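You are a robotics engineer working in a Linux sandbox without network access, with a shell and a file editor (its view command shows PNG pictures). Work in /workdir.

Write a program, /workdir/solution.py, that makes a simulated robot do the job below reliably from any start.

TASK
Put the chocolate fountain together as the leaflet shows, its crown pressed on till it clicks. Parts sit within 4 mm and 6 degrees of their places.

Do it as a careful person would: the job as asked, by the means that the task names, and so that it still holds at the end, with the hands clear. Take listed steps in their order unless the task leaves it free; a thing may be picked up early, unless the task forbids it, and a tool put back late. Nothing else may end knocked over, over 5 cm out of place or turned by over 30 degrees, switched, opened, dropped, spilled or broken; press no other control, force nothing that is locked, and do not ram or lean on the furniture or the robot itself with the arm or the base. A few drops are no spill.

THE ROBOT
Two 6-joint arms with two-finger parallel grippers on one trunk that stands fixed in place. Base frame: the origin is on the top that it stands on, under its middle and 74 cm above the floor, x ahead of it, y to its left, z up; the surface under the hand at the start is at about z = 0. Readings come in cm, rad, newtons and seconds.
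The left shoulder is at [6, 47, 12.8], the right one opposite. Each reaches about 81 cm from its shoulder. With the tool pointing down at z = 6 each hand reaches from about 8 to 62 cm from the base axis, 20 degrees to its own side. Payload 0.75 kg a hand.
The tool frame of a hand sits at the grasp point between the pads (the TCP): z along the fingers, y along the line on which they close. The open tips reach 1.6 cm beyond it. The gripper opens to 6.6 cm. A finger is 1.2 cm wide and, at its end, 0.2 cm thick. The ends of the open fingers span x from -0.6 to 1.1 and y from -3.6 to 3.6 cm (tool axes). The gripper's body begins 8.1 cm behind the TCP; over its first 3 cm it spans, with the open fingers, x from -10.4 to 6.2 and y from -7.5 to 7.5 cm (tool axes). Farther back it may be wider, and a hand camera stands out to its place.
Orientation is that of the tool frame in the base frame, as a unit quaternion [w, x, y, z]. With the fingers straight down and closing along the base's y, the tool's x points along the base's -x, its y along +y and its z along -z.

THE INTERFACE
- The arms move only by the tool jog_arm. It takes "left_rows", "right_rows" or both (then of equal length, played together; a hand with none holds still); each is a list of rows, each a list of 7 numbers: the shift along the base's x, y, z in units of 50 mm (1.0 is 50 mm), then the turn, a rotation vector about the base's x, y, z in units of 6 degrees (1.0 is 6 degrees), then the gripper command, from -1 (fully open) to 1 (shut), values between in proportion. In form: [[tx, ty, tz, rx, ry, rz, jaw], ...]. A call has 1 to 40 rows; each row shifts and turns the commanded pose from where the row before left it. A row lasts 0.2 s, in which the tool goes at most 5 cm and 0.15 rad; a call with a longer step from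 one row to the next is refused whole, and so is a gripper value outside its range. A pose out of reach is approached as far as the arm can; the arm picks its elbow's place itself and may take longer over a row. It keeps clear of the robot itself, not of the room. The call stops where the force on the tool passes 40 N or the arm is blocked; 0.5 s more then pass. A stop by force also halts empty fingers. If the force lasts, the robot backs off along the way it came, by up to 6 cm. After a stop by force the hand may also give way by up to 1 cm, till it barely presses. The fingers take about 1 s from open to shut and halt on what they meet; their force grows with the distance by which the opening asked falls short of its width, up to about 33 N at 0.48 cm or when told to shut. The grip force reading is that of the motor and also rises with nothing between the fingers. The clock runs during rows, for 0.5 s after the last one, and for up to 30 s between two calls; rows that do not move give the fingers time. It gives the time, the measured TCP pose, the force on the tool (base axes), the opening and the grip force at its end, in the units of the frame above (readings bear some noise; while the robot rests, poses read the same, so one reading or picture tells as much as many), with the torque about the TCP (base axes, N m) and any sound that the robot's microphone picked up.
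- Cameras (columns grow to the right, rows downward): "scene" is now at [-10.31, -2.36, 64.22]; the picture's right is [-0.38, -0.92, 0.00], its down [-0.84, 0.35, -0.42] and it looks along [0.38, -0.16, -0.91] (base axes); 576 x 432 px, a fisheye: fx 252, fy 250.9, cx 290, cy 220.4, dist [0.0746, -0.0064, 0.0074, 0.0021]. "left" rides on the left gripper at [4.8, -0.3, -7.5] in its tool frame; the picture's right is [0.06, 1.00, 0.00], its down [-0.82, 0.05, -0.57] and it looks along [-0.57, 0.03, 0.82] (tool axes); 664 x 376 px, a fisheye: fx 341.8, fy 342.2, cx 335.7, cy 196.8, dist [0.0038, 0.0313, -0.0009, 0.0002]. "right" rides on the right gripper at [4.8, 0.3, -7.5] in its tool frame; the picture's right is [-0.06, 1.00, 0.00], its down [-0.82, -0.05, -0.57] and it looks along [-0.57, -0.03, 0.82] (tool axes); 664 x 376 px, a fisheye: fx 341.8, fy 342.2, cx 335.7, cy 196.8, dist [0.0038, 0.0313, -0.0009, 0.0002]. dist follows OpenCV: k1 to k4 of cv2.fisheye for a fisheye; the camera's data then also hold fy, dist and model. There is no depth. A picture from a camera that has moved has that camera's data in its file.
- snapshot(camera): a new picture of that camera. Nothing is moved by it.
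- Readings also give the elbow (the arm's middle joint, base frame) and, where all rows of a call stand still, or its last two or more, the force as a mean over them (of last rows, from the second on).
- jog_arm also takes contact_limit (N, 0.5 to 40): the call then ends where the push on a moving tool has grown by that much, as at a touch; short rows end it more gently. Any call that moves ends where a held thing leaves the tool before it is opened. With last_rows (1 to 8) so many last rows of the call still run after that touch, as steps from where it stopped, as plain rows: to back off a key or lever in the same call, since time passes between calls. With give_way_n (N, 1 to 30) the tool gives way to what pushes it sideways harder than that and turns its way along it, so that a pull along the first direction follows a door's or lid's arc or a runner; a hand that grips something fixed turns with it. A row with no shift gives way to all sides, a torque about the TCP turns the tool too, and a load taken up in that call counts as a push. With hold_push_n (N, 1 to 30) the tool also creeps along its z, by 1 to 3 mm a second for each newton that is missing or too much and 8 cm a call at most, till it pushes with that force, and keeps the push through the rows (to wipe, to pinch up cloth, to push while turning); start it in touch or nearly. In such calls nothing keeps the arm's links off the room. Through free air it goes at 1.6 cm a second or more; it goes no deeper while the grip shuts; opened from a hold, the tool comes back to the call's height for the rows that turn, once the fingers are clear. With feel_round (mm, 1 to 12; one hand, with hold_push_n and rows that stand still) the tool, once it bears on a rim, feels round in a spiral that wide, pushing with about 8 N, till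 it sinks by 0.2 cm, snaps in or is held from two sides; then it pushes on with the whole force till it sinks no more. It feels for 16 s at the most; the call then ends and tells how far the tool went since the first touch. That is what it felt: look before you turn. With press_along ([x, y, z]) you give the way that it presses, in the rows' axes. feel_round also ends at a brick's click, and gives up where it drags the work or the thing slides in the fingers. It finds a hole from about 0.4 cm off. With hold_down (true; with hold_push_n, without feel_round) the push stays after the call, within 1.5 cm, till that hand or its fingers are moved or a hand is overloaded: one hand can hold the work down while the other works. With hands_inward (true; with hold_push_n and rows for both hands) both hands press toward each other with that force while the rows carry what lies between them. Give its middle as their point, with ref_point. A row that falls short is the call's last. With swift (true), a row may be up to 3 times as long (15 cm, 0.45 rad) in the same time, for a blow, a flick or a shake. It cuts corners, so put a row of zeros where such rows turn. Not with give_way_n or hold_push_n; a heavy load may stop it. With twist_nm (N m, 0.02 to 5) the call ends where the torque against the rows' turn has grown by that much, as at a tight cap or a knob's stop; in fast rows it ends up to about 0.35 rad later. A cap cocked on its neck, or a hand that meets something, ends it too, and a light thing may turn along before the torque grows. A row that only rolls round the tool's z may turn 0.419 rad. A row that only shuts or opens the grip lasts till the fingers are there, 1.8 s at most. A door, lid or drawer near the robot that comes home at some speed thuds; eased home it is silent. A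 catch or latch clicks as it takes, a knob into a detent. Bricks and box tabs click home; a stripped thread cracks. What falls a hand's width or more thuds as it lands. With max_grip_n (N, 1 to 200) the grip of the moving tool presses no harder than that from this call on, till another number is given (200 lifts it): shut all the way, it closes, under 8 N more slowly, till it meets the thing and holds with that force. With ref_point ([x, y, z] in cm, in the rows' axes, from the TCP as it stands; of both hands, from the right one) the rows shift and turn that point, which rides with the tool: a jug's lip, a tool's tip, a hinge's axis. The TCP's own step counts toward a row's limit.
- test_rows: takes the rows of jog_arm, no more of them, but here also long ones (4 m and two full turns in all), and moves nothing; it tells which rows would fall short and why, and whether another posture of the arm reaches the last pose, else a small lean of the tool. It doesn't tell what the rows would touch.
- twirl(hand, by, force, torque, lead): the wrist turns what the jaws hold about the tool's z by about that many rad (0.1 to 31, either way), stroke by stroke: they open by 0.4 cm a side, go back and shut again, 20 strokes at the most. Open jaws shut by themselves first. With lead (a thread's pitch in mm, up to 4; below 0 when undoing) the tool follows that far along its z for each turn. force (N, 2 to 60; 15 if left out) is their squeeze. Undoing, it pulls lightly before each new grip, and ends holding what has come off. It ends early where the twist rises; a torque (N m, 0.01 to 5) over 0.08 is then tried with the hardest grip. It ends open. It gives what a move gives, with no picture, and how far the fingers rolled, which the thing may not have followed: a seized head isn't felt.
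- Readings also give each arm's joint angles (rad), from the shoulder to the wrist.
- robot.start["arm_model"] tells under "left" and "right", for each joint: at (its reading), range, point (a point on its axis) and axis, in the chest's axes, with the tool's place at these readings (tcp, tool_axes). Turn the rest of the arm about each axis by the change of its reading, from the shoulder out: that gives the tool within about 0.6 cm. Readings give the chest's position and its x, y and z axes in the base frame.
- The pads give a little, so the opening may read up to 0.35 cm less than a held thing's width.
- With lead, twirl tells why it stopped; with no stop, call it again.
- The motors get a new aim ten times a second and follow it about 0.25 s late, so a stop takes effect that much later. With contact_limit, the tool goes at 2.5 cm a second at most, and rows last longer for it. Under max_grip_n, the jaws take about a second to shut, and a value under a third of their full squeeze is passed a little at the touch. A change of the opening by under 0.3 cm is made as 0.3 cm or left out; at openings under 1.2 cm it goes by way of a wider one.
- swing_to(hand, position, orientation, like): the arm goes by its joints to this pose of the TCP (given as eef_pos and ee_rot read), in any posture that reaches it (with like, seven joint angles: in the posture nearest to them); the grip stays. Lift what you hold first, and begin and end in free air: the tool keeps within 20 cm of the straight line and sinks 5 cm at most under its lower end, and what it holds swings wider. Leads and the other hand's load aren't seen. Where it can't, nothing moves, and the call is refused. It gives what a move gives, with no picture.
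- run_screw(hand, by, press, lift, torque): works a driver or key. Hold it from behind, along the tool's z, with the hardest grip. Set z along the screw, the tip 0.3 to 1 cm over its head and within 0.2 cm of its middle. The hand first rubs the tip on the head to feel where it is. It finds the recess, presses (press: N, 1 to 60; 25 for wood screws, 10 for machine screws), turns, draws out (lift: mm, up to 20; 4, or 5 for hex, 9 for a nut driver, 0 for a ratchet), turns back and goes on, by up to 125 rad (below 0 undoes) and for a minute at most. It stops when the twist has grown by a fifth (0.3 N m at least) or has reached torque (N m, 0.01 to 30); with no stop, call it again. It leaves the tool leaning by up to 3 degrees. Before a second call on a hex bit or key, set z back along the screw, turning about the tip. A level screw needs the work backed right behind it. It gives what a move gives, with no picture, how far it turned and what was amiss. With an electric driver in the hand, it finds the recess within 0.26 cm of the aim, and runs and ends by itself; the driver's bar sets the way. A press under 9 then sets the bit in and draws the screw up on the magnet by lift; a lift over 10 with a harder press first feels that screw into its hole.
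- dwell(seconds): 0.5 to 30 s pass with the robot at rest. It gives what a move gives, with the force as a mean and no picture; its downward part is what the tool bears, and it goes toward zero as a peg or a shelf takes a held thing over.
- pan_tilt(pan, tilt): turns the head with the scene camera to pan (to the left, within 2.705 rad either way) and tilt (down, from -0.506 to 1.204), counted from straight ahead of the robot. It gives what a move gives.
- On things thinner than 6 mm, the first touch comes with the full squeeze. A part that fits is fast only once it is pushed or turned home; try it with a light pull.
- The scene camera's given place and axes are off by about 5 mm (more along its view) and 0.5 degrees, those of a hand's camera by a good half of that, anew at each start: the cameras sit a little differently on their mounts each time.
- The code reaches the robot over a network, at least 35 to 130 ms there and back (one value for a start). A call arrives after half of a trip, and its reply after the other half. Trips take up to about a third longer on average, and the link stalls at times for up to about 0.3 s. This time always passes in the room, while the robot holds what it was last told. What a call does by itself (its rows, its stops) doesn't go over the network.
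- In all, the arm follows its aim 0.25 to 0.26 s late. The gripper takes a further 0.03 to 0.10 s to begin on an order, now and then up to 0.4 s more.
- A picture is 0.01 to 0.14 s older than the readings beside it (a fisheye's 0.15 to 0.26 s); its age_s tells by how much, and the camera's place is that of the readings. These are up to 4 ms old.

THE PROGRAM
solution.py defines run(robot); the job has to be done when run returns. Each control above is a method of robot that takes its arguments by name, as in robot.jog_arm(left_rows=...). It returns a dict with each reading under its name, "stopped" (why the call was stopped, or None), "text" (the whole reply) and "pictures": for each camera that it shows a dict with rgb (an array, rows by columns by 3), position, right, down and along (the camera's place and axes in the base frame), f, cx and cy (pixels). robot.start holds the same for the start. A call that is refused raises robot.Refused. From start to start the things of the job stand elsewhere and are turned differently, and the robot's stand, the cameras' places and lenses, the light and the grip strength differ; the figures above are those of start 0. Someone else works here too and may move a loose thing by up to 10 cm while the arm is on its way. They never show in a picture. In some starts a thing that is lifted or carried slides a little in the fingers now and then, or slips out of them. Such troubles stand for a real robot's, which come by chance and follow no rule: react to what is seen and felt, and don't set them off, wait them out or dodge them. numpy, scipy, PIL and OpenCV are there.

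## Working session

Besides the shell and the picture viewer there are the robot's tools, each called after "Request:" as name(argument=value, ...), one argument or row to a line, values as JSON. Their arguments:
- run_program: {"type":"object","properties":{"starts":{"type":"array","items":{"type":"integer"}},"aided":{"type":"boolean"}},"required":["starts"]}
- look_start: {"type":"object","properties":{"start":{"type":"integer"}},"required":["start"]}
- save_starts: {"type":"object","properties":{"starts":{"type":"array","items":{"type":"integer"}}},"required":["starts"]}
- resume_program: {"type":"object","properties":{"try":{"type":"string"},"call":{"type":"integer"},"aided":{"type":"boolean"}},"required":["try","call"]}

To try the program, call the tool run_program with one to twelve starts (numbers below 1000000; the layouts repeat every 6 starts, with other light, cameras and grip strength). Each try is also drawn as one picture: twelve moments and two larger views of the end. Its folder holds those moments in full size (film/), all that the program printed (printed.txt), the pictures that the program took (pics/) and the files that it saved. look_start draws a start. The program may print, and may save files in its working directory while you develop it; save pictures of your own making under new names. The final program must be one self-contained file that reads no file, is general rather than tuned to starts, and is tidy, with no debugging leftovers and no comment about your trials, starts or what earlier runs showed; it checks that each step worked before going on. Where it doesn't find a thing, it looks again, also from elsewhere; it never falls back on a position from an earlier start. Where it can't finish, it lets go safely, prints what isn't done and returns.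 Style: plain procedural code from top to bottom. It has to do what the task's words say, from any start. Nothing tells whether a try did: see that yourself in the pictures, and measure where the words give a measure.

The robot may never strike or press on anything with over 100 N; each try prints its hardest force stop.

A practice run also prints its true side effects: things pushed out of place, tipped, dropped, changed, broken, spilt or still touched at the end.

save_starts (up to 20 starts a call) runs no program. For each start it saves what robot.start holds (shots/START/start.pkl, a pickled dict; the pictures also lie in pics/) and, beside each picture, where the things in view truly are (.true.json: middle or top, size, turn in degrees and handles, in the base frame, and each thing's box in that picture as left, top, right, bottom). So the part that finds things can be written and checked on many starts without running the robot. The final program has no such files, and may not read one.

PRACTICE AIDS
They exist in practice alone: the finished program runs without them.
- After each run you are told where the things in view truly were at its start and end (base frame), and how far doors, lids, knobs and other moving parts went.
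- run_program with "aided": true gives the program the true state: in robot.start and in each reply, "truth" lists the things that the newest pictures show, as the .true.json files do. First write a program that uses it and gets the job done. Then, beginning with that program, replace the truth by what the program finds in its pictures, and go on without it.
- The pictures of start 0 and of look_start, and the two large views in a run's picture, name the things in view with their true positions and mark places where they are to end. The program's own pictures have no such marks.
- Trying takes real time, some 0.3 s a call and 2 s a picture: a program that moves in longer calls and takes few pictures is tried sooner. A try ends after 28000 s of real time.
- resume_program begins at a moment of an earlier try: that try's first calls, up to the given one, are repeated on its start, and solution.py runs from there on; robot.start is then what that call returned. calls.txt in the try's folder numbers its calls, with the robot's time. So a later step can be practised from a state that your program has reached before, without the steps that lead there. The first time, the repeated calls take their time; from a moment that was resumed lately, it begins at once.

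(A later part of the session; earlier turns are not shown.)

```bash
cd /workdir/dev; cat src/a_head.py src/b_see.py
```

```text
"""Puts the chocolate fountain together: basin, column, auger, large, medium and small tier, crown.

The parts are round, so their rims are fitted to the edges in the pictures. One Kalman filter holds
the poses of the parts together with the errors of the joints and of the cameras' mounts. All moves
are planned in true coordinates and turned into the motors' coordinates with that filter.
Lengths are in cm, poses are 4 x 4 matrices, and a part's origin is the middle of its underside.
"""
import contextlib
import itertools
import re
import time
from collections import namedtuple
from types import SimpleNamespace

import cv2
import numpy as np
from scipy.linalg import block_diag
from scipy.ndimage import map_coordinates
from scipy.spatial.transform import Rotation

DEG = np.pi / 180
HANDS = ("left", "right")
Step = namedtuple("Step", "grip width leans onto clear gates seat")

# solid: rings (bottom, top, inner radius, outer radius) that make up the part.
# rims: circles (radius, height, +1 if brighter inside and -1 if darker, 1 if it always shows well).
# sides: cylinders (radius, bottom, top) that make its outline from the side.
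SHAPES = {
    "base": dict(
        solid=[(0, 0.8, 0, 7.9), (0.8, 4, 0, 7.2), (4, 7, 0, 6.6), (7, 9.4, 0.75, 1.2)],
        rims=[(6.6, 7, 1, 1), (1.2, 9.4, -1, 0), (1.2, 7, -1, 0), (0.75, 9.4, -1, 1), (0.55, 9.2, 1, 1)]),
    "basin": dict(
        solid=[(0, 0.5, 1.24, 7), (0.4, 2.3, 2.5, 2.8), (0.3, 2.1, 6.8, 8.5), (1.9, 3.4, 8.3, 9.6)],
        rims=[(9.62, 3.4, 1, 1), (1.24, 0.4, -1, 1), (2.54, 2.4, -1, 0), (2.39, 0.4, 1, 0)]),
    "column": dict(
        solid=[(0, 6.1, 1.3, 2.35), (6.1, 9.9, 1.3, 2.1), (9.9, 13.3, 1.3, 1.85), (13.3, 16.5, 1.28, 1.58),
               (16.5, 16.65, 1.3, 1.55)],
        rims=[(1.57, 16.6, 1, 1), (1.31, 16.5, -1, 1), (1.84, 13.3, 1, 0), (2.08, 9.9, 1, 0), (2.34, 6.1, 1, 0)],
        sides=[(2.35, 0.8, 5.6), (2.1, 6.8, 9.5)]),
    "auger": dict(
        solid=[(0, 3.2, 0, 0.45), (3.2, 14.8, 0, 1.2), (14.8, 18.4, 0, 0.45)],
        rims=[(0.48, 18.4, 1, 1)],
        sides=[(0.45, 0.8, 2.6), (0.46, 2.8, 6.8), (0.46, 7, 11)]),
    "large tier": dict(
        solid=[(0, 1.6, 5.3, 7), (1.4, 3.1, 2.3, 5.5), (2.9, 4.6, 2.13, 2.5)],
        rims=[(2.12, 4.6, -1, 1), (2.49, 4.6, 1, 0)]),
    "medium tier": dict(
        solid=[(0, 1.4, 4.3, 5.6), (1.2, 2.7, 2.05, 4.5), (2.5, 4.2, 1.87, 2.25)],
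        rims=[(1.88, 4.2, -1, 1), (2.26, 4.2, 1, 0)]),
    "small tier": dict(
        solid=[(0, 1.2, 3.3, 4.3), (1, 2.3, 1.8, 3.5), (2.1, 3.8, 1.62, 2)],
        rims=[(1.62, 3.8, -1, 1), (2.01, 3.8, 1, 0)]),
    "crown": dict(
        solid=[(0, 1.2, 1.6, 2), (1.05, 1.45, 1.27, 2.45), (1.3, 2.7, 2.3, 2.6)],
        rims=[(2.6, 2.73, 1, 1), (1.285, 1.43, -1, 1), (2.28, 2.73, -1, 0)]),
}
SEARCH_ORDER = ("base", "basin", "large tier", "medium tier", "small tier", "column", "crown", "auger")
# The match that a part must reach to count as found on the table; 0.6 for the others.
LEAST_SCORE = {"column": 0.56, "crown": 0.45, "basin": 0.5, "auger": 0.75}

# In the leaflet's order. grip: height on the part at which it is taken, width: its width there,
# leans: how the hand may lean, best first. The rest are heights of the part's origin over that of the
# part it goes onto: clear: above everything, gates: where it enters a close fit, seat: home.
STEPS = {
    "basin": Step(1.75, 5.6, (35, 25, 42), "base", clear=11.5, gates=[9.4], seat=7),
    "column": Step(14.8, 3.16, (58, 50, 66), "basin", clear=4.7, gates=[2.4], seat=0.4),
    "auger": Step(17, 0.9, (55, 47, 63), "column", clear=19, gates=[16.6, 13.6], seat=-0.4),
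    "large tier": Step(4.45, 5, (55, 51), "column", clear=19.5, gates=[13.7, 7], seat=3.4),
    "medium tier": Step(4.15, 4.5, (47, 53, 40, 57), "column", clear=19.5, gates=[14, 10.8], seat=7.6),
    "small tier": Step(3.65, 4, (45, 50, 38, 55), "column", clear=19.5, gates=[14.5], seat=11.4),
    "crown": Step(1.85, 5.2, (35, 42, 27, 47), "column", clear=19, gates=[16.6], seat=15.5),
}
# Where a part is aimed beside the middle (ahead, to the left), try after try, when it catches.
NUDGES = 0.2 * np.array([(0, 0, 0), (0, 0, 0), (0, 1, 0), (0, -1, 0), (-1, 0, 0), (1, 0, 0)])
HOLDER = (0, 2.8, 0, 5.3)  # the ring that covers the auger's holder
AUGER_FOOT = 0.6  # the auger's height in its holder
LEAFLET = (42, 19.3, 26.5)  # width, depth, height

# Outline of a finger as its hand's camera sees it, in the tool frame; y counts from its inner face.
FINGER = np.array([[-2.255, 0.488, -4.678], [-0.13, -0.079, 1.478], [0.796, 0.003, 1.696], [1.763, 2.008, -3.057]])
FULL_OPENING = 6.6
# Balls (x, y, z, radius) that cover a finger and the rest of the gripper, in the tool frame.
FINGER_BALLS = [(0.3, 0, 1, 0.6), (0, 0.6, -2, 1.6), (0, 1.2, -5, 2.8)]
HAND_BALLS = [(0, y, -8.8, 2.3) for y in (-6, -3, 0, 3, 6)] + [(0, 0, z, 3.4) for z in (-12, -16, -20)] + [
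    (-8.7, -1, -11.8, 2.5), (-8.7, 1, -11.8, 2.5), (-6, 0, -12.8, 2.2), (5, -1, -8.6, 1.2), (5, 1, -8.6, 1.2)]
# The mast's foot and pole and the arms' feet, as bodies (see below).
ROBOT_BODIES = np.array([(0, 0, 0, 10, 0, 4.5, 0), (6, 47, 0, 14, 0, 5, 0), (6, -47, 0, 14, 0, 5, 0)]
                        + [((10 - z) / 5, 0, z, z + 10, 0, 2.8, 0) for z in range(10, 60, 10)])
GRIP_POINT = np.array([0.25, 0, 0.6])  # the middle of the pads, in the tool frame
PARK = np.array([24, 50, 33])  # where the left hand waits; the right one opposite
# The first joint counts toward the robot's middle.
JOINT_LOW = np.array([-1.2, -1.7, 0.45, -2.9, 0.25, -3.0])
JOINT_HIGH = np.array([1.3, 1.17, 2.95, 2.9, 2.15, 3.0])
# How far each joint trails its aim through friction, and how much it wobbles against its reading.
DEAD_BAND = np.array([0.28, 0.45, 0.35, 0.12, 0.05, 0.2]) * DEG
JOINT_PLAY = np.array([0.2, 0.12, 0.12, 0.15, 0.15, 0.15]) * DEG
# The extra shifts among which fine steering chooses to make up for that friction.
EXTRA_SHIFTS = np.array(list(itertools.product([0.4 * (u + u ** 3) for u in np.linspace(-1, 1, 31)], repeat=3)))
# The cells of the table at which parts are looked for.
CELL = 0.25
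GRID = np.stack(np.meshgrid(np.arange(-20, 62, CELL), np.arange(-56, 56, CELL), indexing="ij"), axis=-1)


class Trouble(Exception):
    """A step that did not work."""


W = SimpleNamespace()  # all that is known about the robot and the table; see begin()


# ---------------------------------------------------------------- geometry

def turn(vector):
    return cv2.Rodrigues(np.asarray(vector, float))[0]


def turn_vector(matrix):
    return Rotation.from_matrix(matrix).as_rotvec()


def pose(position, rotation=None):
    result = np.eye(4)
    result[:3, 3] = position
    if rotation is not None:
        result[:3, :3] = rotation
    return result


def place(frame, points):
    return np.asarray(points, float) @ frame[:3, :3].T + frame[:3, 3]


def raised(frame, by):
    return pose([0, 0, by]) @ frame


def length(vectors):
    return np.linalg.norm(vectors, axis=-1)


def attitude(heading, lean):
    """The fingers lean by `lean` degrees from straight down toward `heading`, the camera above them."""
    return turn([0, 0, heading * DEG]) @ turn([0, -lean * DEG, 0]) @ np.diag([1.0, -1, -1])


def angle_between(one, another):
    return length(turn_vector(one[:3, :3] @ another[:3, :3].T)) / DEG


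def heading_of(frame):
    return np.arctan2(frame[0, 1], -frame[1, 1]) / DEG % 360


def side(hand):
    return 1 if hand == "left" else -1


def other(hand):
    return HANDS[hand == "left"]


def shoulder(hand):
    return np.array([6, 47 * side(hand), 12.8])


def forward(hand, q):
    """The tool's pose and the elbow's place for six joint angles."""
    upper = turn([0, 0, q[0]]) @ turn([0, q[1], 0])
    fore = upper @ turn([0, q[2], 0])
    tool = fore @ turn([0, 0, q[3]]) @ turn([0, q[4], 0]) @ turn([0, 0, q[5]])
    elbow = shoulder(hand) + upper @ [6, 0, 30]
    return pose(elbow + 30 * fore[:, 2] + 20 * tool[:, 2], tool), elbow


def inverse(hand, tool):
    """Joint angles, elbow up, for a pose of the tool; beyond its reach the arm is stretched."""
    wrist = tool[:3, 3] - 20 * tool[:3, 2] - shoulder(hand)
    reach, upper, crook = length(wrist), np.hypot(6, 30), np.arctan2(6, 30)
    q0 = np.arctan2(wrist[1], wrist[0])
    q1 = (np.arctan2(length(wrist[:2]), wrist[2]) - crook
          - np.arccos(np.clip((upper ** 2 + reach ** 2 - 900) / (2 * upper * reach), -1, 1)))
    q2 = np.pi + crook - np.arccos(np.clip((upper ** 2 + 900 - reach ** 2) / (60 * upper), -1, 1))
    rest = (turn([0, 0, q0]) @ turn([0, q1 + q2, 0])).T @ tool[:3, :3]
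    return np.array([q0, q1, q2, np.arctan2(rest[1, 2], rest[0, 2]),
                     np.arccos(np.clip(rest[2, 2], -1, 1)), np.arctan2(rest[2, 1], -rest[2, 0])])


# ---------------------------------------------------------------- the filter's state

def read_pose(hand):
    w, x, y, z = W.read[hand + "_ee_rot"]
    return pose(W.read[hand + "_eef_pos"], Rotation.from_quat([x, y, z, w]).as_matrix())


def given_pose(picture):
    u, _, vt = np.linalg.svd(np.array([picture["right"], picture["down"], picture["along"]], float).T)
    return pose(picture["position"], u @ vt)


def note(reply):
    W.read = reply
    W.clicked |= bool(re.search("heard:.*(snap|click)", reply.get("text", "")))
    W.joints = {hand: inverse(hand, read_pose(hand)) for hand in HANDS}
    return reply


def begin(robot):
    """Sets up the filter: W.x is its state, W.cov the covariance, and W.at tells what lies where in them."""
    W.robot, W.clicked = robot, False
    note(robot.start)
    spreads = {"scene": [0.6 * DEG] * 3 + [0.6] * 3}
    for hand in HANDS:
        spreads[hand] = [0.3 * DEG] * 3 + [0.3] * 3
        spreads[hand, "offset"] = np.array([2.5, 1.5, 1.5, 4, 3, 3]) * DEG
        spreads[hand, "play"] = JOINT_PLAY
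    for name in SHAPES:
        spreads[name] = np.ones(5)
    ends = np.cumsum([len(spread) for spread in spreads.values()])
    W.at = {key: np.arange(end - len(spreads[key]), end) for key, end in zip(spreads, ends)}
    W.x = np.zeros(ends[-1])
    W.cov = np.diag(np.concatenate(list(spreads.values())) ** 2)
    W.mount = {hand: np.linalg.inv(read_pose(hand)) @ given_pose(robot.start["pictures"][hand]) for hand in HANDS}
    W.seen_joints = dict(W.joints)
    W.jaw = {hand: -1.0 for hand in HANDS}
    W.lag = {hand: np.zeros(6) for hand in HANDS}
    W.known = set()  # the parts that have been found
    W.built = []  # the base and the parts on it, in their order
    W.held = {}  # for a held part, its hand and where it is gripped
    W.furniture = {}  # the bodies of the leaflet and the auger's holder


def loaded(hand):
    return any(holder == hand for holder, _ in W.held.values())


def joint_error(hand, x):
    return x[W.at[hand, "offset"]] + x[W.at[hand, "play"]]


def hand_pose(hand, x=None):
    return forward(hand, W.joints[hand] + joint_error(hand, W.x if x is None else x))[0]


def camera_pose(view, x):
    error = x[W.at[view.camera]]
    nominal = given_pose(view.picture) if view.camera == "scene" else hand_pose(view.camera, x) @ W.mount[view.camera]
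    return nominal @ pose(error[3:], turn(error[:3]))


def part_pose(name, x=None):
    """A held part's state counts from where it was gripped, with y along the fingers' closing line,
    and a fitted part's state from its place on the base."""
    state = (W.x if x is None else x)[W.at[name]]
    own = pose(state[:3], turn([state[3], state[4], 0]))
    if name in W.held:
        hand, frame = W.held[name]
        return hand_pose(hand, x) @ frame @ own @ pose([0, 0, -STEPS[name].grip])
    if name in W.built[1:]:
        return part_pose("base", x) @ raised(own, home(name))
    return own


def home(name):
    """The height of a part's place."""
    return STEPS[name].seat + home(STEPS[name].onto) if name in STEPS else 0


def spot(name):
    return part_pose(name)[:3, 3]


def footprint(name):
    return max(ring[3] for ring in SHAPES[name]["solid"])


def tilt_of(name):
    return np.arccos(min(1, part_pose(name)[2, 2])) / DEG


def set_part(name, position, across, up, tilt):
    """Starts a part's estimate anew, with these spreads (cm, cm, degrees)."""
    at = W.at[name]
    W.x[at] = [*position, 0, 0]
    W.cov[at, :] = W.cov[:, at] = 0
    W.cov[at, at] = np.array([across, across, up, tilt * DEG, tilt * DEG]) ** 2
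    W.known.add(name)


def loosen(name, across, up=0.0):
    """Allows for a part's having shifted by this much."""
    at = W.at[name][:3]
    W.cov[at, at] += np.array([across, across, up]) ** 2


def loosen_load(name, amount):
    """A held part slides and swivels mostly in the plane of the pads."""
    W.cov[W.at[name], W.at[name]] += (amount * np.array([0.1, 0.03, 0.15, 0.3 * DEG, 1.5 * DEG])) ** 2


def age_play():
    """The play in the joints is known the less, the farther they have moved since the last picture."""
    for hand in HANDS:
        keep = 0.95 * np.exp(-np.abs(W.joints[hand] - W.seen_joints[hand]).sum() / 0.6)
        at = W.at[hand, "play"]
        W.x[at] *= keep
        W.cov[at, :] *= keep
        W.cov[:, at] *= keep
        W.cov[at, at] += (1 - keep ** 2) * JOINT_PLAY ** 2
    W.seen_joints = dict(W.joints)


# ---------------------------------------------------------------- seeing

def project(picture, camera, points):
    """The pixels of points in a fisheye picture."""
    local = (points - camera[:3, 3]) @ camera[:3, :3]
    off_axis = length(local[..., :2]) + 1e-12
    angle = np.arctan2(off_axis, local[..., 2])
    bent = angle * np.polyval([*picture["dist"][::-1], 1], angle ** 2) / off_axis
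    return local[..., :2] * bent[..., None] * [picture["f"], picture["fy"]] + [picture["cx"], picture["cy"]]


def sample(image, pixels):
    return map_coordinates(image, [pixels[..., 1], pixels[..., 0]], order=1, mode="nearest")


def layers(grey, lift):
    """A grey picture and its slopes; `lift` is the most by which these count more in dark places."""
    soft = cv2.GaussianBlur(grey, (0, 0), 1.3)
    gain = np.clip(100 / (soft + 10), 1, lift)
    slope = np.dstack([cv2.Sobel(soft, cv2.CV_32F, *way) * gain / 8 for way in ((1, 0), (0, 1))])
    return dict(grey=cv2.GaussianBlur(grey, (0, 0), 0.7), slope=slope, gain=gain)


def against(view, backdrop):
    """What has come into a view since its backdrop was taken from the same place, bright on dark."""
    now, before = (cv2.GaussianBlur(one.picture["rgb"].astype(np.float32), (0, 0), 0.6) + 1 for one in (view, backdrop))
    change = length(now - before * np.median(now / before, axis=(0, 1)))
    return SimpleNamespace(**{**vars(view), **layers(change * 110 / now.mean(), 1.5), "outline": True})


def take_view(camera):
    """A new picture, with a mask of what the camera's own fingers block."""
    time.sleep(0.2)  # pictures lag behind the readings
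    picture = W.robot.snapshot(camera=camera)["pictures"][camera]
    age_play()
    grey = picture["rgb"].astype(np.float32).mean(axis=2)
    grey *= 110 / np.clip(grey.mean(), 60, 160)
    view = SimpleNamespace(camera=camera, picture=picture, outline=False, **layers(grey, 3))
    view.blocked = np.zeros(grey.shape, np.uint8)
    if camera != "scene":
        for sign in (-1, 1):
            corners = finger_corners(camera, sign)
            corners[0] += 0.1 * (corners[0] - corners[1])
            corners[3] += 0.1 * (corners[2] - corners[3])
            outline = project(picture, camera_pose(view, W.x), place(hand_pose(camera), corners))
            far = [[2000 * sign, outline[3, 1]], [2000 * sign, 2000], [outline[0, 0], 2000]]
            cv2.fillPoly(view.blocked, [np.vstack([outline, far]).round().astype(np.int32)], 1)
        view.blocked = cv2.dilate(view.blocked, np.ones((9, 9), np.uint8))
    return view


def finger_corners(hand, sign):
    return (FINGER + [0, W.read[hand + "_opening"] / 2, 0]) * [1, sign, 1]


def hidden(points, eye, names):
    """Which of the points lie behind one of these parts, seen from `eye`."""
    result = np.zeros(len(points), bool)
    for name in names:
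        back = np.linalg.inv(part_pose(name))
        start = place(back, points)
        ray = place(back, eye) - start
        ray[np.abs(ray[:, 2]) < 1e-6, 2] = 1e-6
        nearest = -(start[:, :2] * ray[:, :2]).sum(axis=1) / (length(ray[:, :2]) ** 2 + 1e-9)
        for low, high, inner, outer in SHAPES[name]["solid"]:
            ends = np.sort(np.clip((np.array([[low + 0.05], [high - 0.05]]) - start[:, 2]) / ray[:, 2], 0, 1), axis=0)
            shares = (*ends, np.clip(nearest, *ends))
            first, last, least = (length(start[:, :2] + share[:, None] * ray[:, :2]) for share in shares)
            result |= (ends[1] > ends[0]) & (np.maximum(first, last) > inner + 0.04) & (least < outer - 0.04)
    return result


def part_lines(view, name, eye):
    """Yields a part's edges in its own frame: points, tangents, outward directions, the brighter side,
    whether the edge always shows, and by how much its radius may seem off."""
    shape = SHAPES[name]
    for radius, height, sign, sure in [] if view.outline else shape["rims"]:
        count = int(np.clip(2 * radius * view.picture["f"] / length(eye - [0, 0, height]), 16, 120))
        angle = np.arange(count) * 2 * np.pi / count
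        out = np.stack([np.cos(angle), np.sin(angle), 0 * angle], axis=1)
        yield radius * out + [0, 0, height], np.cross([0, 0, 1], out), out, sign, sure, 0.012 if sure else 0.04
    sides = shape["sides"] if view.outline else []
    if name == "auger" and not view.outline:
        # Its plain upper end and, seen from high above, the flights as one cylinder.
        sides = [(0.48, 15.6, 18.3)] + [(1.17, 4, 14)] * bool(length(eye[:2]) < 0.45 * (eye[2] - 9))
    for radius, low, high in sides:
        if length(eye[:2]) > 1.2 * radius:
            angle = np.arctan2(eye[1], eye[0]) + np.arccos(radius / length(eye[:2])) * np.repeat([-1, 1], 14)
            out, up = np.stack([np.cos(angle), np.sin(angle), 0 * angle], axis=1), np.tile([0, 0, 1.0], (28, 1))
            yield radius * out + np.tile(np.linspace(low, high, 14), 2)[:, None] * up, up, out, 1, 1, 0.06


def finger_lines(hand):
    """Yields the fingers' edges in the tool frame, in the same form."""
    for sign in (-1, 1):
        corners = finger_corners(hand, sign)
        for k, count in enumerate((30, 5, 25)):
            along = np.tile(corners[k + 1] - corners[k], (count, 1))
            share = np.linspace(0.25, 0.75, count) if k == 1 else np.linspace(0.05, 0.95, count)
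            out = np.tile([0.5 * k, -sign * (k < 2), k / 2], (count, 1))
            yield corners[k] + share[:, None] * along, along, out, -1, 1, 0.012


def frame_of(view, name, x):
    return hand_pose(view.camera, x) if name == "fingers" else part_pose(name, x)


def expected_edges(view, name, x):
    """The points of a part's (or the fingers') edges that should show in the picture, or None."""
    camera, frame = camera_pose(view, x), frame_of(view, name, x)
    eye = place(np.linalg.inv(frame), camera[:3, 3])
    lines = list(finger_lines(view.camera) if name == "fingers" else part_lines(view, name, eye))
    points, along, out = (np.vstack([line[k] for line in lines]) for k in range(3))
    line = np.repeat(np.arange(len(lines)), [len(one[0]) for one in lines])
    sign, sure, doubt = (np.array([one[k] for one in lines])[line] for k in (3, 4, 5))
    pixels, ahead, outside = (project(view.picture, camera, place(frame, points + 0.01 * way))
                              for way in (0, along, out))
    normal = (ahead - pixels)[:, ::-1] * [1, -1]
    normal *= np.sign(((outside - pixels) * normal).sum(axis=1))[:, None] / (length(normal)[:, None] + 1e-12)
    keep = ((pixels > 4) & (pixels < np.array(view.grey.shape[::-1]) - 5)).all(axis=1)
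    if name != "fingers":
        keep[keep] = view.blocked[pixels[keep, 1].astype(int), pixels[keep, 0].astype(int)] == 0
        keep[keep] = ~hidden(place(frame, points[keep]), camera[:3, 3], W.known - {view.outline and name})
        keep &= (name != "auger") | (place(frame, points)[:, 2] > HOLDER[1] + 0.5)
    if keep.sum() < 10:
        return None
    scale = view.picture["f"] / length(eye - points[keep]).mean()
    # From close by, the steel mirrors so much that an edge's darker side may be the brighter one.
    flipped = 0.6 if scale > 18 and name not in ("fingers", "auger") and not view.outline else -1
    return SimpleNamespace(name=name, points=points[keep], normal=normal[keep], line=line[keep], sign=sign[keep],
                           sure=sure[keep] > 0, doubt=np.hypot(0.25, scale * doubt[keep]), flipped=flipped)


def pixels_and_slopes(view, edges, x):
    """Where the edge points fall in the picture, and how that changes with the state."""
    def pixels(state):
        return project(view.picture, camera_pose(view, state), place(frame_of(view, edges.name, state), edges.points))
    keys = {view.camera} | ({edges.name} & set(SHAPES))
    keys |= {"base"} if edges.name in W.built else set()
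    for hand in HANDS:
        carries = edges.name == "fingers" and view.camera == hand or W.held.get(edges.name, [None])[0] == hand
        if carries != (view.camera == hand):
            keys |= {(hand, "offset"), (hand, "play")}
    here = pixels(x)
    slopes = np.zeros((*here.shape, len(x)))
    for k in np.concatenate([W.at[key] for key in keys]):
        slopes[..., k] = (pixels(x + 1e-5 * np.eye(len(x))[k]) - here) / 1e-5
    return here, slopes


def seek(view, name, x, root):
    """Searches a part along the three ways in which its picture is least certain.

    The state is x plus root times unit noise. Gives the narrowed x and root, or None if it isn't there."""
    edges = expected_edges(view, name, x)
    if edges is None:
        return None
    pixels, slopes = pixels_and_slopes(view, edges, x)
    moves = slopes @ root
    _, sizes, axes = np.linalg.svd(np.einsum("nk,nkj->nj", edges.normal, moves), full_matrices=False)
    axes, sizes = axes[:3], sizes[:3] / np.sqrt(len(pixels))
    steps = np.maximum(0.8 / np.maximum(sizes, 1e-3), 0.1)
    ticks = [step * np.arange(-int(3.6 / step), int(3.6 / step) + 1) for step in steps]
    grid = np.array(list(itertools.product(*ticks)))
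    grid = grid[length(grid) < 4.2]
    every = slice(None, None, 1 + len(pixels) // 120)
    shifts, weight = (moves @ axes.T)[every], np.where(edges.sure, 1, 0.4)[every]
    inward = (-edges.normal * edges.sign[:, None])[every]
    scores = []
    for chunk in np.array_split(grid, 1 + len(grid) // 4000):
        where = np.rint(pixels[every] + np.einsum("nkj,gj->gnk", shifts, chunk)).astype(int)
        u, v = (np.clip(where[..., k], 0, view.grey.shape[1 - k] - 1) for k in (0, 1))
        slope = view.slope[v, u]
        across = (slope * inward).sum(axis=2)
        match = np.tanh(across / 8) * across ** 2 / (length(slope) ** 2 + 1)
        scores.append(np.maximum(match, -edges.flipped * match) @ weight / weight.sum())
    scores = np.concatenate(scores)
    best = np.argmax(scores - 0.004 * length(grid) ** 2)
    if scores[best] < 0.2:
        return None
    shrink = 1 - np.minimum(1, steps)
    return x + root @ axes.T @ grid[best], root - (root @ axes.T * shrink) @ axes


def nearest_edge(view, edges, pixels, reach):
    """How far along its normal each point is from the strongest edge near it, and whether there is one."""
    along = np.arange(-reach - 1, reach + 1.01, 0.5)
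    grey = sample(view.grey, pixels[:, None] + along[:, None] * edges.normal[:, None])
    drop, along = (grey[:, :-2] - grey[:, 2:]) * edges.sign[:, None], along[1:-1]
    drop = np.maximum(drop, -edges.flipped * drop)
    peak = np.clip((drop * np.exp(-0.5 * (along / reach) ** 2)).argmax(axis=1), 1, len(along) - 2)
    before, top, after = (drop[np.arange(len(peak)), peak + k] for k in (-1, 0, 1))
    fine = np.clip(0.5 * (before - after) / np.minimum(before - 2 * top + after, -1e-6), -1, 1)
    return along[peak] + 0.5 * fine, top * sample(view.gain, pixels) > 6


def fit_edges(view, names, x, root):
    """Pulls the state onto the picture's edges. Gives it, its covariance and each part's share of matched points."""
    size = len(x)
    noise = np.linalg.solve(root, x - W.x)
    for reach in (4, 4, 3, 3, 2, 1.5):
        x = W.x + root @ noise
        found = []
        for edges in filter(None, (expected_edges(view, name, x) for name in names)):
            pixels, slopes = pixels_and_slopes(view, edges, x)
            across = np.einsum("nk,nkj->nj", edges.normal, slopes) @ root
            found.append((edges, across, *nearest_edge(view, edges, pixels, reach)))
        if not found:
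            return W.x, W.cov, {}
        # Each line may be off as a whole, by blur, light or its model: three more unknowns for each.
        biases = []
        for edges, *_ in found:
            modes = np.column_stack([edges.doubt, 0.12 * edges.normal])
            biases.append(np.hstack([modes * (edges.line == line)[:, None] for line in np.unique(edges.line)]))
        slopes = np.hstack([np.vstack([one[1] for one in found]), block_diag(*biases)])
        gaps, shows = (np.concatenate([one[k] for one in found]) for k in (2, 3))
        step = np.zeros(slopes.shape[1])
        for _ in range(6):
            weight = shows / (1 + ((gaps - slopes @ step) / (0.3 * reach)) ** 2) / 0.35 ** 2
            information = slopes.T @ (slopes * weight[:, None]) + np.eye(len(step))
            step = np.linalg.solve(information, slopes.T @ (weight * gaps) - np.pad(noise, (0, len(step) - size)))
        noise = noise + step[:size]
    matched = np.split(shows & (np.abs(gaps - slopes @ step) < 0.7), np.cumsum([len(one[2]) for one in found])[:-1])
    shares = {edges.name: np.average(good, weights=np.where(edges.sure, 1, 0.15)) - 0.25 * (edges.flipped > 0)
              for (edges, *_), good in zip(found, matched)}
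    return W.x + root @ noise, root @ np.linalg.inv(information)[:size, :size] @ root.T, shares


def update(view, first=(), fingers=False, only=False):
    """Corrects the state from a picture. Gives the names of the parts that it shows where they are expected.

    The parts in `first` are matched first; with `only`, no others are."""
    root = np.linalg.cholesky(W.cov + 1e-12 * np.eye(len(W.x)))
    usable = W.known - ({"auger"} if view.camera == "scene" else set())
    # A fitted tier's collar is easily mixed up with the column's rims, so these are matched before it.
    collars = [name for name in W.built if "tier" in name]
    usable -= {*W.held, *collars} - set(first)
    names = sorted((name for name in dict.fromkeys([*first, *SHAPES]) if name in usable), key=collars.count)
    names = ["fingers"] * fingers + names[:1 if only else None]
    x, narrowed, seen = W.x, root, []
    for name in names:
        result = seek(view, name, x, narrowed)
        if result:
            x, narrowed = result
            seen.append(name)
    while seen:
        fitted, cov, shares = fit_edges(view, seen, x, root)
        good = [name for name in seen if shares.get(name, 0) > 0.42]
        if good == seen:
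            W.x, W.cov = fitted, cov
            break
        seen = good
    dev_view(view, first, seen, names)  #dev
    return seen


def look(camera, *first, fingers=False):
    return update(take_view(camera), first, fingers)
```

```bash
cd /workdir/dev; cat src/c_move.py src/d_find.py
```

```text
# ---------------------------------------------------------------- room to move
# A body is an upright ring (x, y, bottom, top, inner radius, outer radius) with a padding all round.

def balls(centres, radii):
    centres = np.asarray(centres, float)
    return np.column_stack([centres, centres[:, 2], 0 * centres[:, :2], np.broadcast_to(radii, len(centres))])


def part_bodies(name, frame):
    rings = np.array(SHAPES[name]["solid"], float)
    middles = place(frame, rings[:, :2].mean(axis=1)[:, None] * [0, 0, 1])
    return np.column_stack([middles[:, :2], frame[2, 3] + rings[:, :2], rings[:, 2:], np.zeros(len(rings))])


def hand_bodies(hand, tool):
    """Balls that cover the arm from the elbow on; the first six are the fingers."""
    half = W.read[hand + "_opening"] / 2
    fingers = [(x, sign * (half + y), z, radius) for x, y, z, radius in FINGER_BALLS for sign in (-1, 1)]
    own = np.array(fingers + HAND_BALLS)
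    wrist, elbow = place(tool, [0, 0, -20]), forward(hand, inverse(hand, tool))[1]
    return np.vstack([balls(place(tool, own[:, :3]), own[:, 3]), balls(np.linspace(wrist, elbow, 7)[1:], 3)])


def obstacles(hand, names):
    bodies = [hand_bodies(other(hand), hand_pose(other(hand))), ROBOT_BODIES, *W.furniture.values()]
    return np.vstack(bodies + [part_bodies(name, part_pose(name)) for name in names])


def gap(moving, fixed):
    """The least distance between two sets of bodies; the moving ones count as filled."""
    apart = length(moving[:, None, :2] - fixed[:, :2])
    across = np.maximum(apart - fixed[:, 5], fixed[:, 4] - apart) - moving[:, None, 5]
    upward = np.maximum(moving[:, None, 2] - fixed[:, 3], fixed[:, 2] - moving[:, None, 3])
    return (np.hypot(across.clip(0), upward.clip(0)) - moving[:, None, 6] - fixed[:, 6]).min(initial=99)


def room(hand, tools, near=()):
    """The free space round the arm and its load at each pose.

    At work on the parts in `near`, the fingers may touch these, and the load doesn't count."""
    standing = W.known - {name for name, (holder, _) in W.held.items() if holder == hand}
    everything, far = obstacles(hand, standing), obstacles(hand, standing - set(near))
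    loads = {name: np.linalg.inv(hand_pose(hand)) @ part_pose(name) for name in W.known - standing if not near}
    result = []
    for tool in tools:
        bodies = hand_bodies(hand, tool)
        front = np.vstack([bodies[:6]] + [part_bodies(name, tool @ frame) for name, frame in loads.items()])
        lowest = bodies[6:] if near else np.vstack([front, bodies])
        result.append(min(gap(front, far), gap(bodies[6:], everything), (lowest[:, 2] - lowest[:, 6]).min()))
    return np.array(result)


def slack(hand, tool):
    """How far the joints are from their limits, in rad."""
    q = inverse(hand, tool) - joint_error(hand, W.x)
    q[0] *= -side(hand)
    return min((q - JOINT_LOW).min(), (JOINT_HIGH - q).min())


def spread_out(keys, step):
    """Poses along the straight lines through the keys. Each key comes twice, so that the arm catches up."""
    poses = [keys[0]]
    for start, end in zip(keys, keys[1:]):
        shift, spin = end[:3, 3] - start[:3, 3], turn_vector(end[:3, :3] @ start[:3, :3].T)
        count = int(np.ceil(max(length(shift), 30 * length(spin)) / step - 1e-6))
        for share in np.linspace(0, 1, count + 1)[1:]:
            poses.append(pose(start[:3, 3] + share * shift, turn(share * spin) @ start[:3, :3]))
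        poses += [end] * (count > 0)
    return poses


def ways(hand, goal):
    """Yields key poses of clear ways to the goal: up, across (perhaps by a stop on the way) and down."""
    start = hand_pose(hand)
    least = min(0.01, slack(hand, start), slack(hand, goal)) - 0.01
    halfway = turn(turn_vector(goal[:3, :3] @ start[:3, :3].T) / 2) @ start[:3, :3]
    halfways = [halfway] + [turn([0, 0, np.pi]) @ halfway] * bool(angle_between(start, goal) > 100)
    middle = (start[:2, 3] + goal[:2, 3]) / 2
    stops = [[], [(start[:2, 3], goal[:3, :3])], [(goal[:2, 3], start[:3, :3])]]
    stops += [[(middle + shift, rotation)] for rotation in halfways
              for shift in ([8, 0], [-8, 0], [0, 10 * side(hand)], [12, 12 * side(hand)])]
    heights = np.arange(max(start[2, 3], goal[2, 3]), 50, 4)
    routes = [[start, goal]] + [
        [start, raised(start, min(rise, height - start[2, 3]))]
        + [pose([*xy, height], rotation) for xy, rotation in [*stop, (goal[:2, 3], goal[:3, :3])]] + [goal]
        for rise in (50, 5, 0) for height in heights for stop in stops]
    tight = []
    for keys in routes:
        poses = spread_out(keys, 2.5)
        if all(slack(hand, tool) > least for tool in poses):
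            space = room(hand, poses)
            ends = [space[k].clip(0) + 0.3 * length(np.array(poses)[:, :3, 3] - poses[k][:3, 3]) for k in (0, -1)]
            spare = (space - np.minimum(2 if loaded(hand) else 3, np.minimum(*ends))).min()
            if spare > -0.05:
                yield keys
            elif spare > -2 and space.min() > min(0.3, space[0] - 0.05):
                tight.append((-spare, len(tight), keys))
    yield from (keys for *_, keys in sorted(tight))


# ---------------------------------------------------------------- moving

def motor_joints(hand, tools):
    return np.array([inverse(hand, tool) - joint_error(hand, W.x) for tool in tools])


def rows_along(hand, joints):
    poses = [forward(hand, q)[0] for q in joints]
    return [[*((end[:3, 3] - start[:3, 3]) / 5).tolist(),
             *(turn_vector(end[:3, :3] @ start[:3, :3].T) / (6 * DEG)).tolist(), W.jaw[hand]]
            for start, end in zip(poses, poses[1:])]


def play(hand, rows, **options):
    for first in range(0, len(rows), 40):
        reply = note(W.robot.jog_arm(**{hand + "_rows": rows[first:first + 40]}, **options))
        if reply["stopped"]:
            raise Trouble(f"the {hand} arm was stopped: {reply['stopped']}")


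def follow(hand, keys, step=None):
    """Moves through the key poses, noting on which side of its dead band each joint ends."""
    joints = motor_joints(hand, spread_out([hand_pose(hand), *keys], step or (2.5 if loaded(hand) else 4)))
    for change in np.diff(joints, axis=0):
        W.lag[hand] = np.clip(W.lag[hand] + change, -DEAD_BAND, DEAD_BAND)
    play(hand, rows_along(hand, joints))


def shift_by(hand, shift, step=None):
    follow(hand, [pose(shift) @ hand_pose(hand)], step)


def set_jaw(hand, jaw):
    W.jaw[hand] = float(jaw)
    play(hand, [[0, 0, 0, 0, 0, 0, W.jaw[hand]]] * 2)


def verdict(hand, keys):
    """What the robot says to a way through these poses."""
    try:
        return W.robot.test_rows(**{hand + "_rows": rows_along(hand, motor_joints(hand, keys))})["text"]
    except W.robot.Refused:
        return ""


def clear_way(hand, poses, near, margin):
    """A way to the first pose, if the arm can go on through the others and keeps a margin from the robot's body."""
    for keys in itertools.islice(ways(hand, poses[0]), 2):
        text = verdict(hand, keys + poses[1:])
        if "every row is in reach" in text:
            shifts = margin * np.array([(1, 0, -1), (0, 1, -1), (-1, 0, -1), (0, -1, -1)])
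            around = [pose(shift) @ tool for tool in poses for shift in shifts]
            return None if near and margin and "body" in verdict(hand, keys + around) else keys
        if "no clear posture" in text:
            break
    return None


def go_best(hand, options, near=()):
    """Of the options (cost, poses), goes to the first pose of the best one whose poses are all clear and in reach."""
    rated = []
    for cost, poses in options:
        spare = min(slack(hand, tool) for tool in poses)
        space = room(hand, spread_out(poses, 3), near).min() if spare > -0.025 else 0
        if space > 0.2:
            rated.append((cost - min(space, 3) - 5 * min(spare, 0.3) - 200 * min(spare, 0), len(rated), poses))
    for margin in (1.2, 0):
        failed = []
        for *_, poses in sorted(rated):
            if len(failed) < 20 and all(angle_between(poses[0], tool) > 10 * margin for tool in failed):
                keys = clear_way(hand, poses, near, margin)
                if keys:
                    log('go', hand, poses[0][:3, 3], 'heading %.0f lean %.0f' % (heading_of(poses[0]), np.degrees(np.arccos(-poses[0][2, 2]))), 'room %.1f slack %.2f' % (room(hand, poses, near).min(), min(slack(hand, p) for p in poses)), 'keys', len(keys), 'top %.0f' % max(k[2, 3] for k in keys), 'way room %.1f' % room(hand, spread_out(keys, 2)).min(), 'margin', margin, 'failed', len(failed))  #dev
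                    follow(hand, keys[1:])
                    log('arrived %.1f' % length(miss(hand, poses[0], GRIP_POINT)[0]))  #dev
                    if length(miss(hand, poses[0], GRIP_POINT)[0]) > 4:
                        raise Trouble(f"the {hand} hand has fallen short")
                    return poses
                failed.append(poses[0])
    raise Trouble(f"the {hand} hand finds no clear way")


def park(hand):
    """Takes the hand to its side of the table. A load stays upright."""
    now, aside = hand_pose(hand), PARK * [1, side(hand), 1]
    if loaded(hand):
        rotations = [turn([0, 0, (heading - heading_of(now)) * DEG]) @ now[:3, :3] for heading in range(120, 241, 20)]
    else:
        rotations = [attitude(180, lean) for lean in (0, 20)]
    if length(now[:2, 3] - aside[:2]) > 5:
        shifts = np.array(list(itertools.product((0, -8, 8), (0, -10 * side(hand)), (0, -8, 8))))
        options = []
        for shift, rotation in itertools.product(shifts, rotations):
            cost = length(shift) / 2 + angle_between(rotation, attitude(180, 0)) / 30
            options.append((cost, [pose(aside + shift, rotation)]))
        go_best(hand, options)


def view_from(hand, point, distance, lean, heading):
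    """Points the hand's camera at a point, as nearly from this distance and in this attitude as there is room for."""
    options = []
    for farther, leaning, turned in itertools.product((0, 5, 10), (0, -10, 10, 20), range(-60, 61, 15)):
        rotation = attitude(heading + turned, lean + leaning)
        camera = pose([0, 0, 0], rotation) @ W.mount[hand]
        tool = pose(point - place(camera, [0, 0, distance + farther]), rotation)
        options.append((farther / 4 + abs(leaning) / 8 + abs(turned) / 20, [tool]))
    go_best(hand, options)


def miss(hand, goal, point):
    """How far a point of the tool is from its goal, and the turn that is missing."""
    now = hand_pose(hand)
    return place(goal, point) - place(now, point), turn_vector(goal[:3, :3] @ now[:3, :3].T)


def steer(hand, point, shift):
    """Shifts a point of the tool finely.

    The arm takes turns only in coarse steps, so its aim is just shifted. A joint stands still while its aim
    crosses its dead band; the shift is the one that moves the point best for all that."""
    q, lag = W.joints[hand], W.lag[hand]
    true = q + joint_error(hand, W.x)
    per_shift = np.array([inverse(hand, pose(way) @ read_pose(hand)) - q for way in 1e-4 * np.eye(3)]) / 1e-4
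    levers = np.array([place(forward(hand, true + way)[0] - hand_pose(hand), point) for way in 1e-4 * np.eye(6)]) / 1e-4
    aims = shift + EXTRA_SHIFTS
    changes = aims @ per_shift
    moves = (lag + changes - np.clip(lag + changes, -DEAD_BAND, DEAD_BAND)) @ levers
    best = np.argmin(length((moves - shift) * [1, 1, 0.4]) ** 2 + 0.005 * length(EXTRA_SHIFTS) ** 2)
    count = 1 + int(length(aims[best]) / 0.8)
    play(hand, [[*(aims[best] / 5 / count).tolist(), 0, 0, 0, W.jaw[hand]]] * count)
    W.lag[hand] = np.clip(lag + changes[best] - (W.joints[hand] - q), -DEAD_BAND, DEAD_BAND)


def descend(hand, goal, point, stride, within=9.0, upright=True, depth=9.0):
    """Goes down to the goal in steps, steering a point of the tool to within a distance of the line above it.

    With `upright` the tool's turn is put right too. Steering ends where the point has sunk `depth` below the goal.
    Gives False, with the pressure taken off, if something is in the way."""
    # owed: by how much the tool has sunk less than it was told; free: the force that it reads in free air.
    owed, free = 0, W.read[hand + "_contact_force"][2] + 5
    for count in range(90):
        shift, spin = miss(hand, goal, point)
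        log('   down', shift, np.degrees(spin), 'owed %.2f' % owed, 'F', W.read[hand + '_contact_force'])  #dev
        if W.read[hand + "_contact_force"][2] > free + 8 or owed > 1:
            break
        if upright and count < 4 and length(spin) > 0.9 * DEG:
            now = hand_pose(hand)
            rotation = turn(0.8 * spin) @ now[:3, :3]
            follow(hand, [pose(place(now, point) + shift * [0.8, 0.8, 0.1] - rotation @ point, rotation)], 1.5)
            continue
        drop = np.clip(-0.8 * shift[2], 0.15, stride if owed < 0.4 else 0.25)
        if shift[2] > -0.1:
            if length(shift[:2]) < within or shift[2] > depth:
                return True
            drop, within = -0.5 * shift[2] * (abs(shift[2] - 0.12) > 0.12), 1.15 * within
        elif owed < 0.4 and length(shift[:2]) > 0.5 - 0.1 * shift[2]:
            drop = 0.1
        steer(hand, point, np.array([*(0.7 * (owed < 0.4) * shift[:2]), -drop]))
        moved = miss(hand, goal, point)[0][2] - shift[2]
        owed = max(0, owed + drop - moved)
        if moved > 0.6 * drop:
            owed, free = 0.5 * owed, (free + W.read[hand + "_contact_force"][2]) / 2
    steer(hand, point, np.array([0, 0, 0.5 * owed]))
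    return False

# ---------------------------------------------------------------- finding things on the table

def plainness(view):
    """1 where the picture is grey or white, as the parts are, and 0 where it is tinted like the table."""
    rgb = cv2.GaussianBlur(view.picture["rgb"].astype(np.float32), (0, 0), 0.8) + 4
    tint = (rgb[..., 0] - rgb[..., 2]) / rgb.sum(axis=2)
    table = np.array(list(itertools.product(np.arange(2, 42.0), np.arange(-35, 35.0), [0])))
    pixels = project(view.picture, camera_pose(view, W.x), table)
    pixels = pixels[((pixels > 0) & (pixels < tint.shape[::-1])).all(axis=1)]
    usual = np.percentile(sample(tint, pixels), 75) if len(pixels) else 0
    return np.clip(1.3 - 1.5 * tint / max(0.05, usual), 0, 1).astype(np.float32)


def table_scores(view, names):
    """For each part a map of how well it would match the picture, standing at each cell of the table."""
    camera = camera_pose(view, W.x)

    def flat(image, height):
        points = np.dstack([GRID, np.full(GRID.shape[:2], height)])
        pixels = project(view.picture, camera, points).astype(np.float32)
        return cv2.remap(image, pixels[..., 0], pixels[..., 1], cv2.INTER_LINEAR)

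    def offsets(radius):
        span = CELL * np.arange(-int(radius / CELL) - 2, int(radius / CELL) + 3)
        return np.stack(np.meshgrid(span, span, indexing="ij"), axis=-1)

    def band(image, height, inner, outer):
        distance = length(offsets(outer))
        kernel = ((distance >= inner) & (distance <= outer)).astype(np.float32)
        return cv2.filter2D(flat(image, height), -1, kernel / kernel.sum())

    def rim(radius, height, sign):
        slope = np.stack(np.gradient(flat(view.grey, height)), axis=-1)
        slope /= np.hypot(length(slope), 10)[..., None]
        out = offsets(radius)
        ring = np.exp(-0.5 * ((length(out) - radius) / 0.15) ** 2)
        kernel = -sign * out / radius * (ring / ring.sum())[..., None]
        return sum(cv2.filter2D(slope[..., k], -1, kernel[..., k]) for k in (0, 1))

    plain = plainness(view)
    light = plain * np.clip((view.grey - 50) / 50, 0, 1)
    dark = np.clip((75 - view.grey) / 35, 0, 1)
    scores = {}
    for name in names:
        rims, outer = SHAPES[name]["rims"], footprint(name)
        if name == "base" and "basin" in W.built:
            terms = [rim(9.62, home("basin") + 3.4, 1) * 1.5, band(plain, home("basin") + 2.5, 7.5, 9)]
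        elif name == "base":
            terms = [rim(*rims[0][:3]), band(light, 7, 2.5, 6), band(dark, 8.2, 0, 1)]
        elif name == "basin":
            terms = [rim(*rims[0][:3]), rim(*rims[1][:3]), band(light, 2, 3, 8.5)]
        elif name == "column":
            around = np.mean([band(light, height, 2.9, 3.9) for height in (4, 10)], axis=0)
            ledges = sum(rim(radius - 0.3, height, -1) + rim(radius, height, 1) for radius, height, *_ in rims[2:])
            terms = [rim(*rims[1][:3]), band(dark, 16.6, 0, 1), band(light, 16.6, 1.3, 1.6), 1 - around, ledges]
        elif name == "auger":
            core = [band(light, height, 0, 0.4) for height in np.arange(5, 18.6, 1.5)]
            around = np.mean([band(light, height, 2, 3) for height in (5, 9, 13, 17)], axis=0)
            ends = 1 - (band(light, 21, 0, 0.5) + band(plain, 1, 1.5, 3)) / 2
            terms = [np.mean(core, axis=0), np.min(core, axis=0), 1.3 - 1.5 * around, ends]
        elif name == "crown":
            terms = [rim(*rims[0][:3]), rim(*rims[1][:3]), band(light, 2.2, 1.6, 2.5), 1 - band(light, 2, 3.2, 4.2)]
        else:
            terms = [rim(*rims[0][:3]), band(light, 1.5, outer - 2.2, outer - 1.2), band(light, 2.5, 2.6, outer - 1.2),
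                     1 - band(light, 0, outer + 0.4, outer + 1.4)]
        scores[name] = np.mean(terms, axis=0) - 0.3 * (1 - np.min(terms, axis=0)) + 0.1
    return scores


def stand(name, xy, spread):
    """Notes that a part stands upright on the table, within this spread of a place."""
    set_part(name, [*xy, AUGER_FOOT * (name == "auger")], spread, 0.02, 0.2)


def find(view, names, reach):
    """Looks for these parts on the table, within `reach` of where they last were. Gives those that don't show."""
    scores, missing, before = table_scores(view, names), [], set(W.known)
    W.known -= set(names)
    for name in (name for name in SEARCH_ORDER if name in names):
        score, x, cov = scores[name], W.x.copy(), W.cov.copy()
        shown = "basin" if name == "base" and "basin" in W.built else name
        score[(length(GRID - spot(name)[:2]) > reach) | (length(GRID) < 7)] = 0
        for found in W.known - set(W.held) - set(W.built[1:]):
            score[length(GRID - spot(found)[:2]) < 0.9 * (footprint(name) + footprint(found))] = 0
        for _ in range(4):
            xy = GRID.reshape(-1, 2)[score.argmax()]
            if score.max() < LEAST_SCORE.get(name, 0.6):
                break
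            stand(name, xy, 1.2)
            # The head's camera shows the slim parts too coarsely for their edges to be checked.
            if view.camera == "scene" and "sides" in SHAPES[name] or update(view, [shown], only=True):
                log('found', name, spot(name), 'score %.2f' % score.max())  #dev
                break
            W.known.remove(name)
            score[length(GRID - xy) < 2] = 0
        if name not in W.known:
            W.x, W.cov = x, cov
            missing.append(name)
        elif name == "auger":
            W.furniture["holder"] = np.array([[*spot(name)[:2], *HOLDER, 0]])
    W.known |= before
    return missing


def find_leaflet(view):
    """The leaflet stands like a tent. Its front is pale, with the table before it and beside it."""
    width, depth, height = LEAFLET

    def front(across, up):
        across, up = (grid.ravel() for grid in np.meshgrid(across, up))
        return np.column_stack([depth / 2 * (up / height - 1), across, up])

    across, ends = np.linspace(-0.47, 0.47, 12) * width, np.array([-1, 1]) * width / 2
    inside = np.vstack([front(across, [0.8, 8, height - 1]), front(0.96 * ends, [2, 4, 6, 9])])
    outside = np.vstack([front(across, [-1]), front(1.05 * ends, [1, 3, 5])])
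    plain = plainness(view)
    pale, camera = plain * np.clip((view.grey - 50) / 50, 0, 1), camera_pose(view, W.x)
    middles = np.array(list(itertools.product(np.arange(30, 65.0), np.arange(-50, 50, 1.5), [0])))
    best = (0, None)
    for yaw in np.arange(-40, 41, 2.5) * DEG:
        rotation = turn([0, 0, yaw])
        score = sum(sample(image, project(view.picture, camera, middles[:, None] + points @ rotation.T)).mean(axis=1)
                    for image, points in ((pale, inside), (1 - plain, outside))) / 2
        best = max(best, (score.max(), pose(middles[score.argmax()], rotation)), key=lambda one: one[0])
    log('leaflet %.2f' % best[0], best[1][:2, 3], np.degrees(turn_vector(best[1][:3, :3]))[2])  #dev
    if best[0] > 0.65:
        face = front(np.linspace(*ends, 15), np.linspace(0.5, height, 10))
        W.furniture["leaflet"] = balls(place(best[1], np.vstack([face, face * [-1, 1, 1]])), 1.2)


def search(names):
    """Finds lost parts with the head's camera, turned if need be, and then with the hands' cameras.

    Other parts that don't show in their places are looked for near these."""
    for pan, reach in ((0, 16 if W.built else 99), (0.5, 99), (-0.5, 99)):
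        note(W.robot.pan_tilt(pan=pan, tilt=1.2))
        view = take_view("scene")
        seen = set(update(view))
        seen |= {"auger", *W.held, *W.built[0 if seen & set(W.built) else 1:]}
        if pan == 0 and "base" in find(view, W.known - seen, 13):
            names = [*names, "base"]
        names = find(view, names, reach)
        if "leaflet" not in W.furniture:
            find_leaflet(view)
        if not names and "leaflet" in W.furniture:
            return
    for hand, (x, y) in itertools.product(HANDS, ((10, 25), (28, 20), (15, 5))):
        if names and not loaded(hand):
            with contextlib.suppress(Trouble):
                view_from(hand, np.array([x, y * side(hand), 0]), 42, 30, 180 + 30 * side(hand))
                view = take_view(hand)
                update(view)
                names = find(view, names, 99)
            park(hand)
    if names:
        raise Trouble("not found: " + ", ".join(names))


def calibrate(hand):
    """Views of the parts from several sides show the errors of the joints and of the camera's mount."""
    own = sorted(set(STEPS) - {"auger"}, key=lambda name: -side(hand) * spot(name)[1])
    views = [("base", 36, 30, 45), ("base", 28, 55, 70), (own[1], 30, 20, 0), (own[0], 28, 45, 20),
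             ("base", 26, 20, 25)]
    good = 0
    for name, distance, lean, turned in views + views[::-1]:
        with contextlib.suppress(Trouble):
            view_from(hand, spot(name) + [0, 0, 4], distance, lean, 180 + turned * side(hand))
            good += len(look(hand, name, fingers=good < 2)) > 1
        if good == len(views):
            return
    raise Trouble(f"the {hand} camera doesn't show the parts")
```

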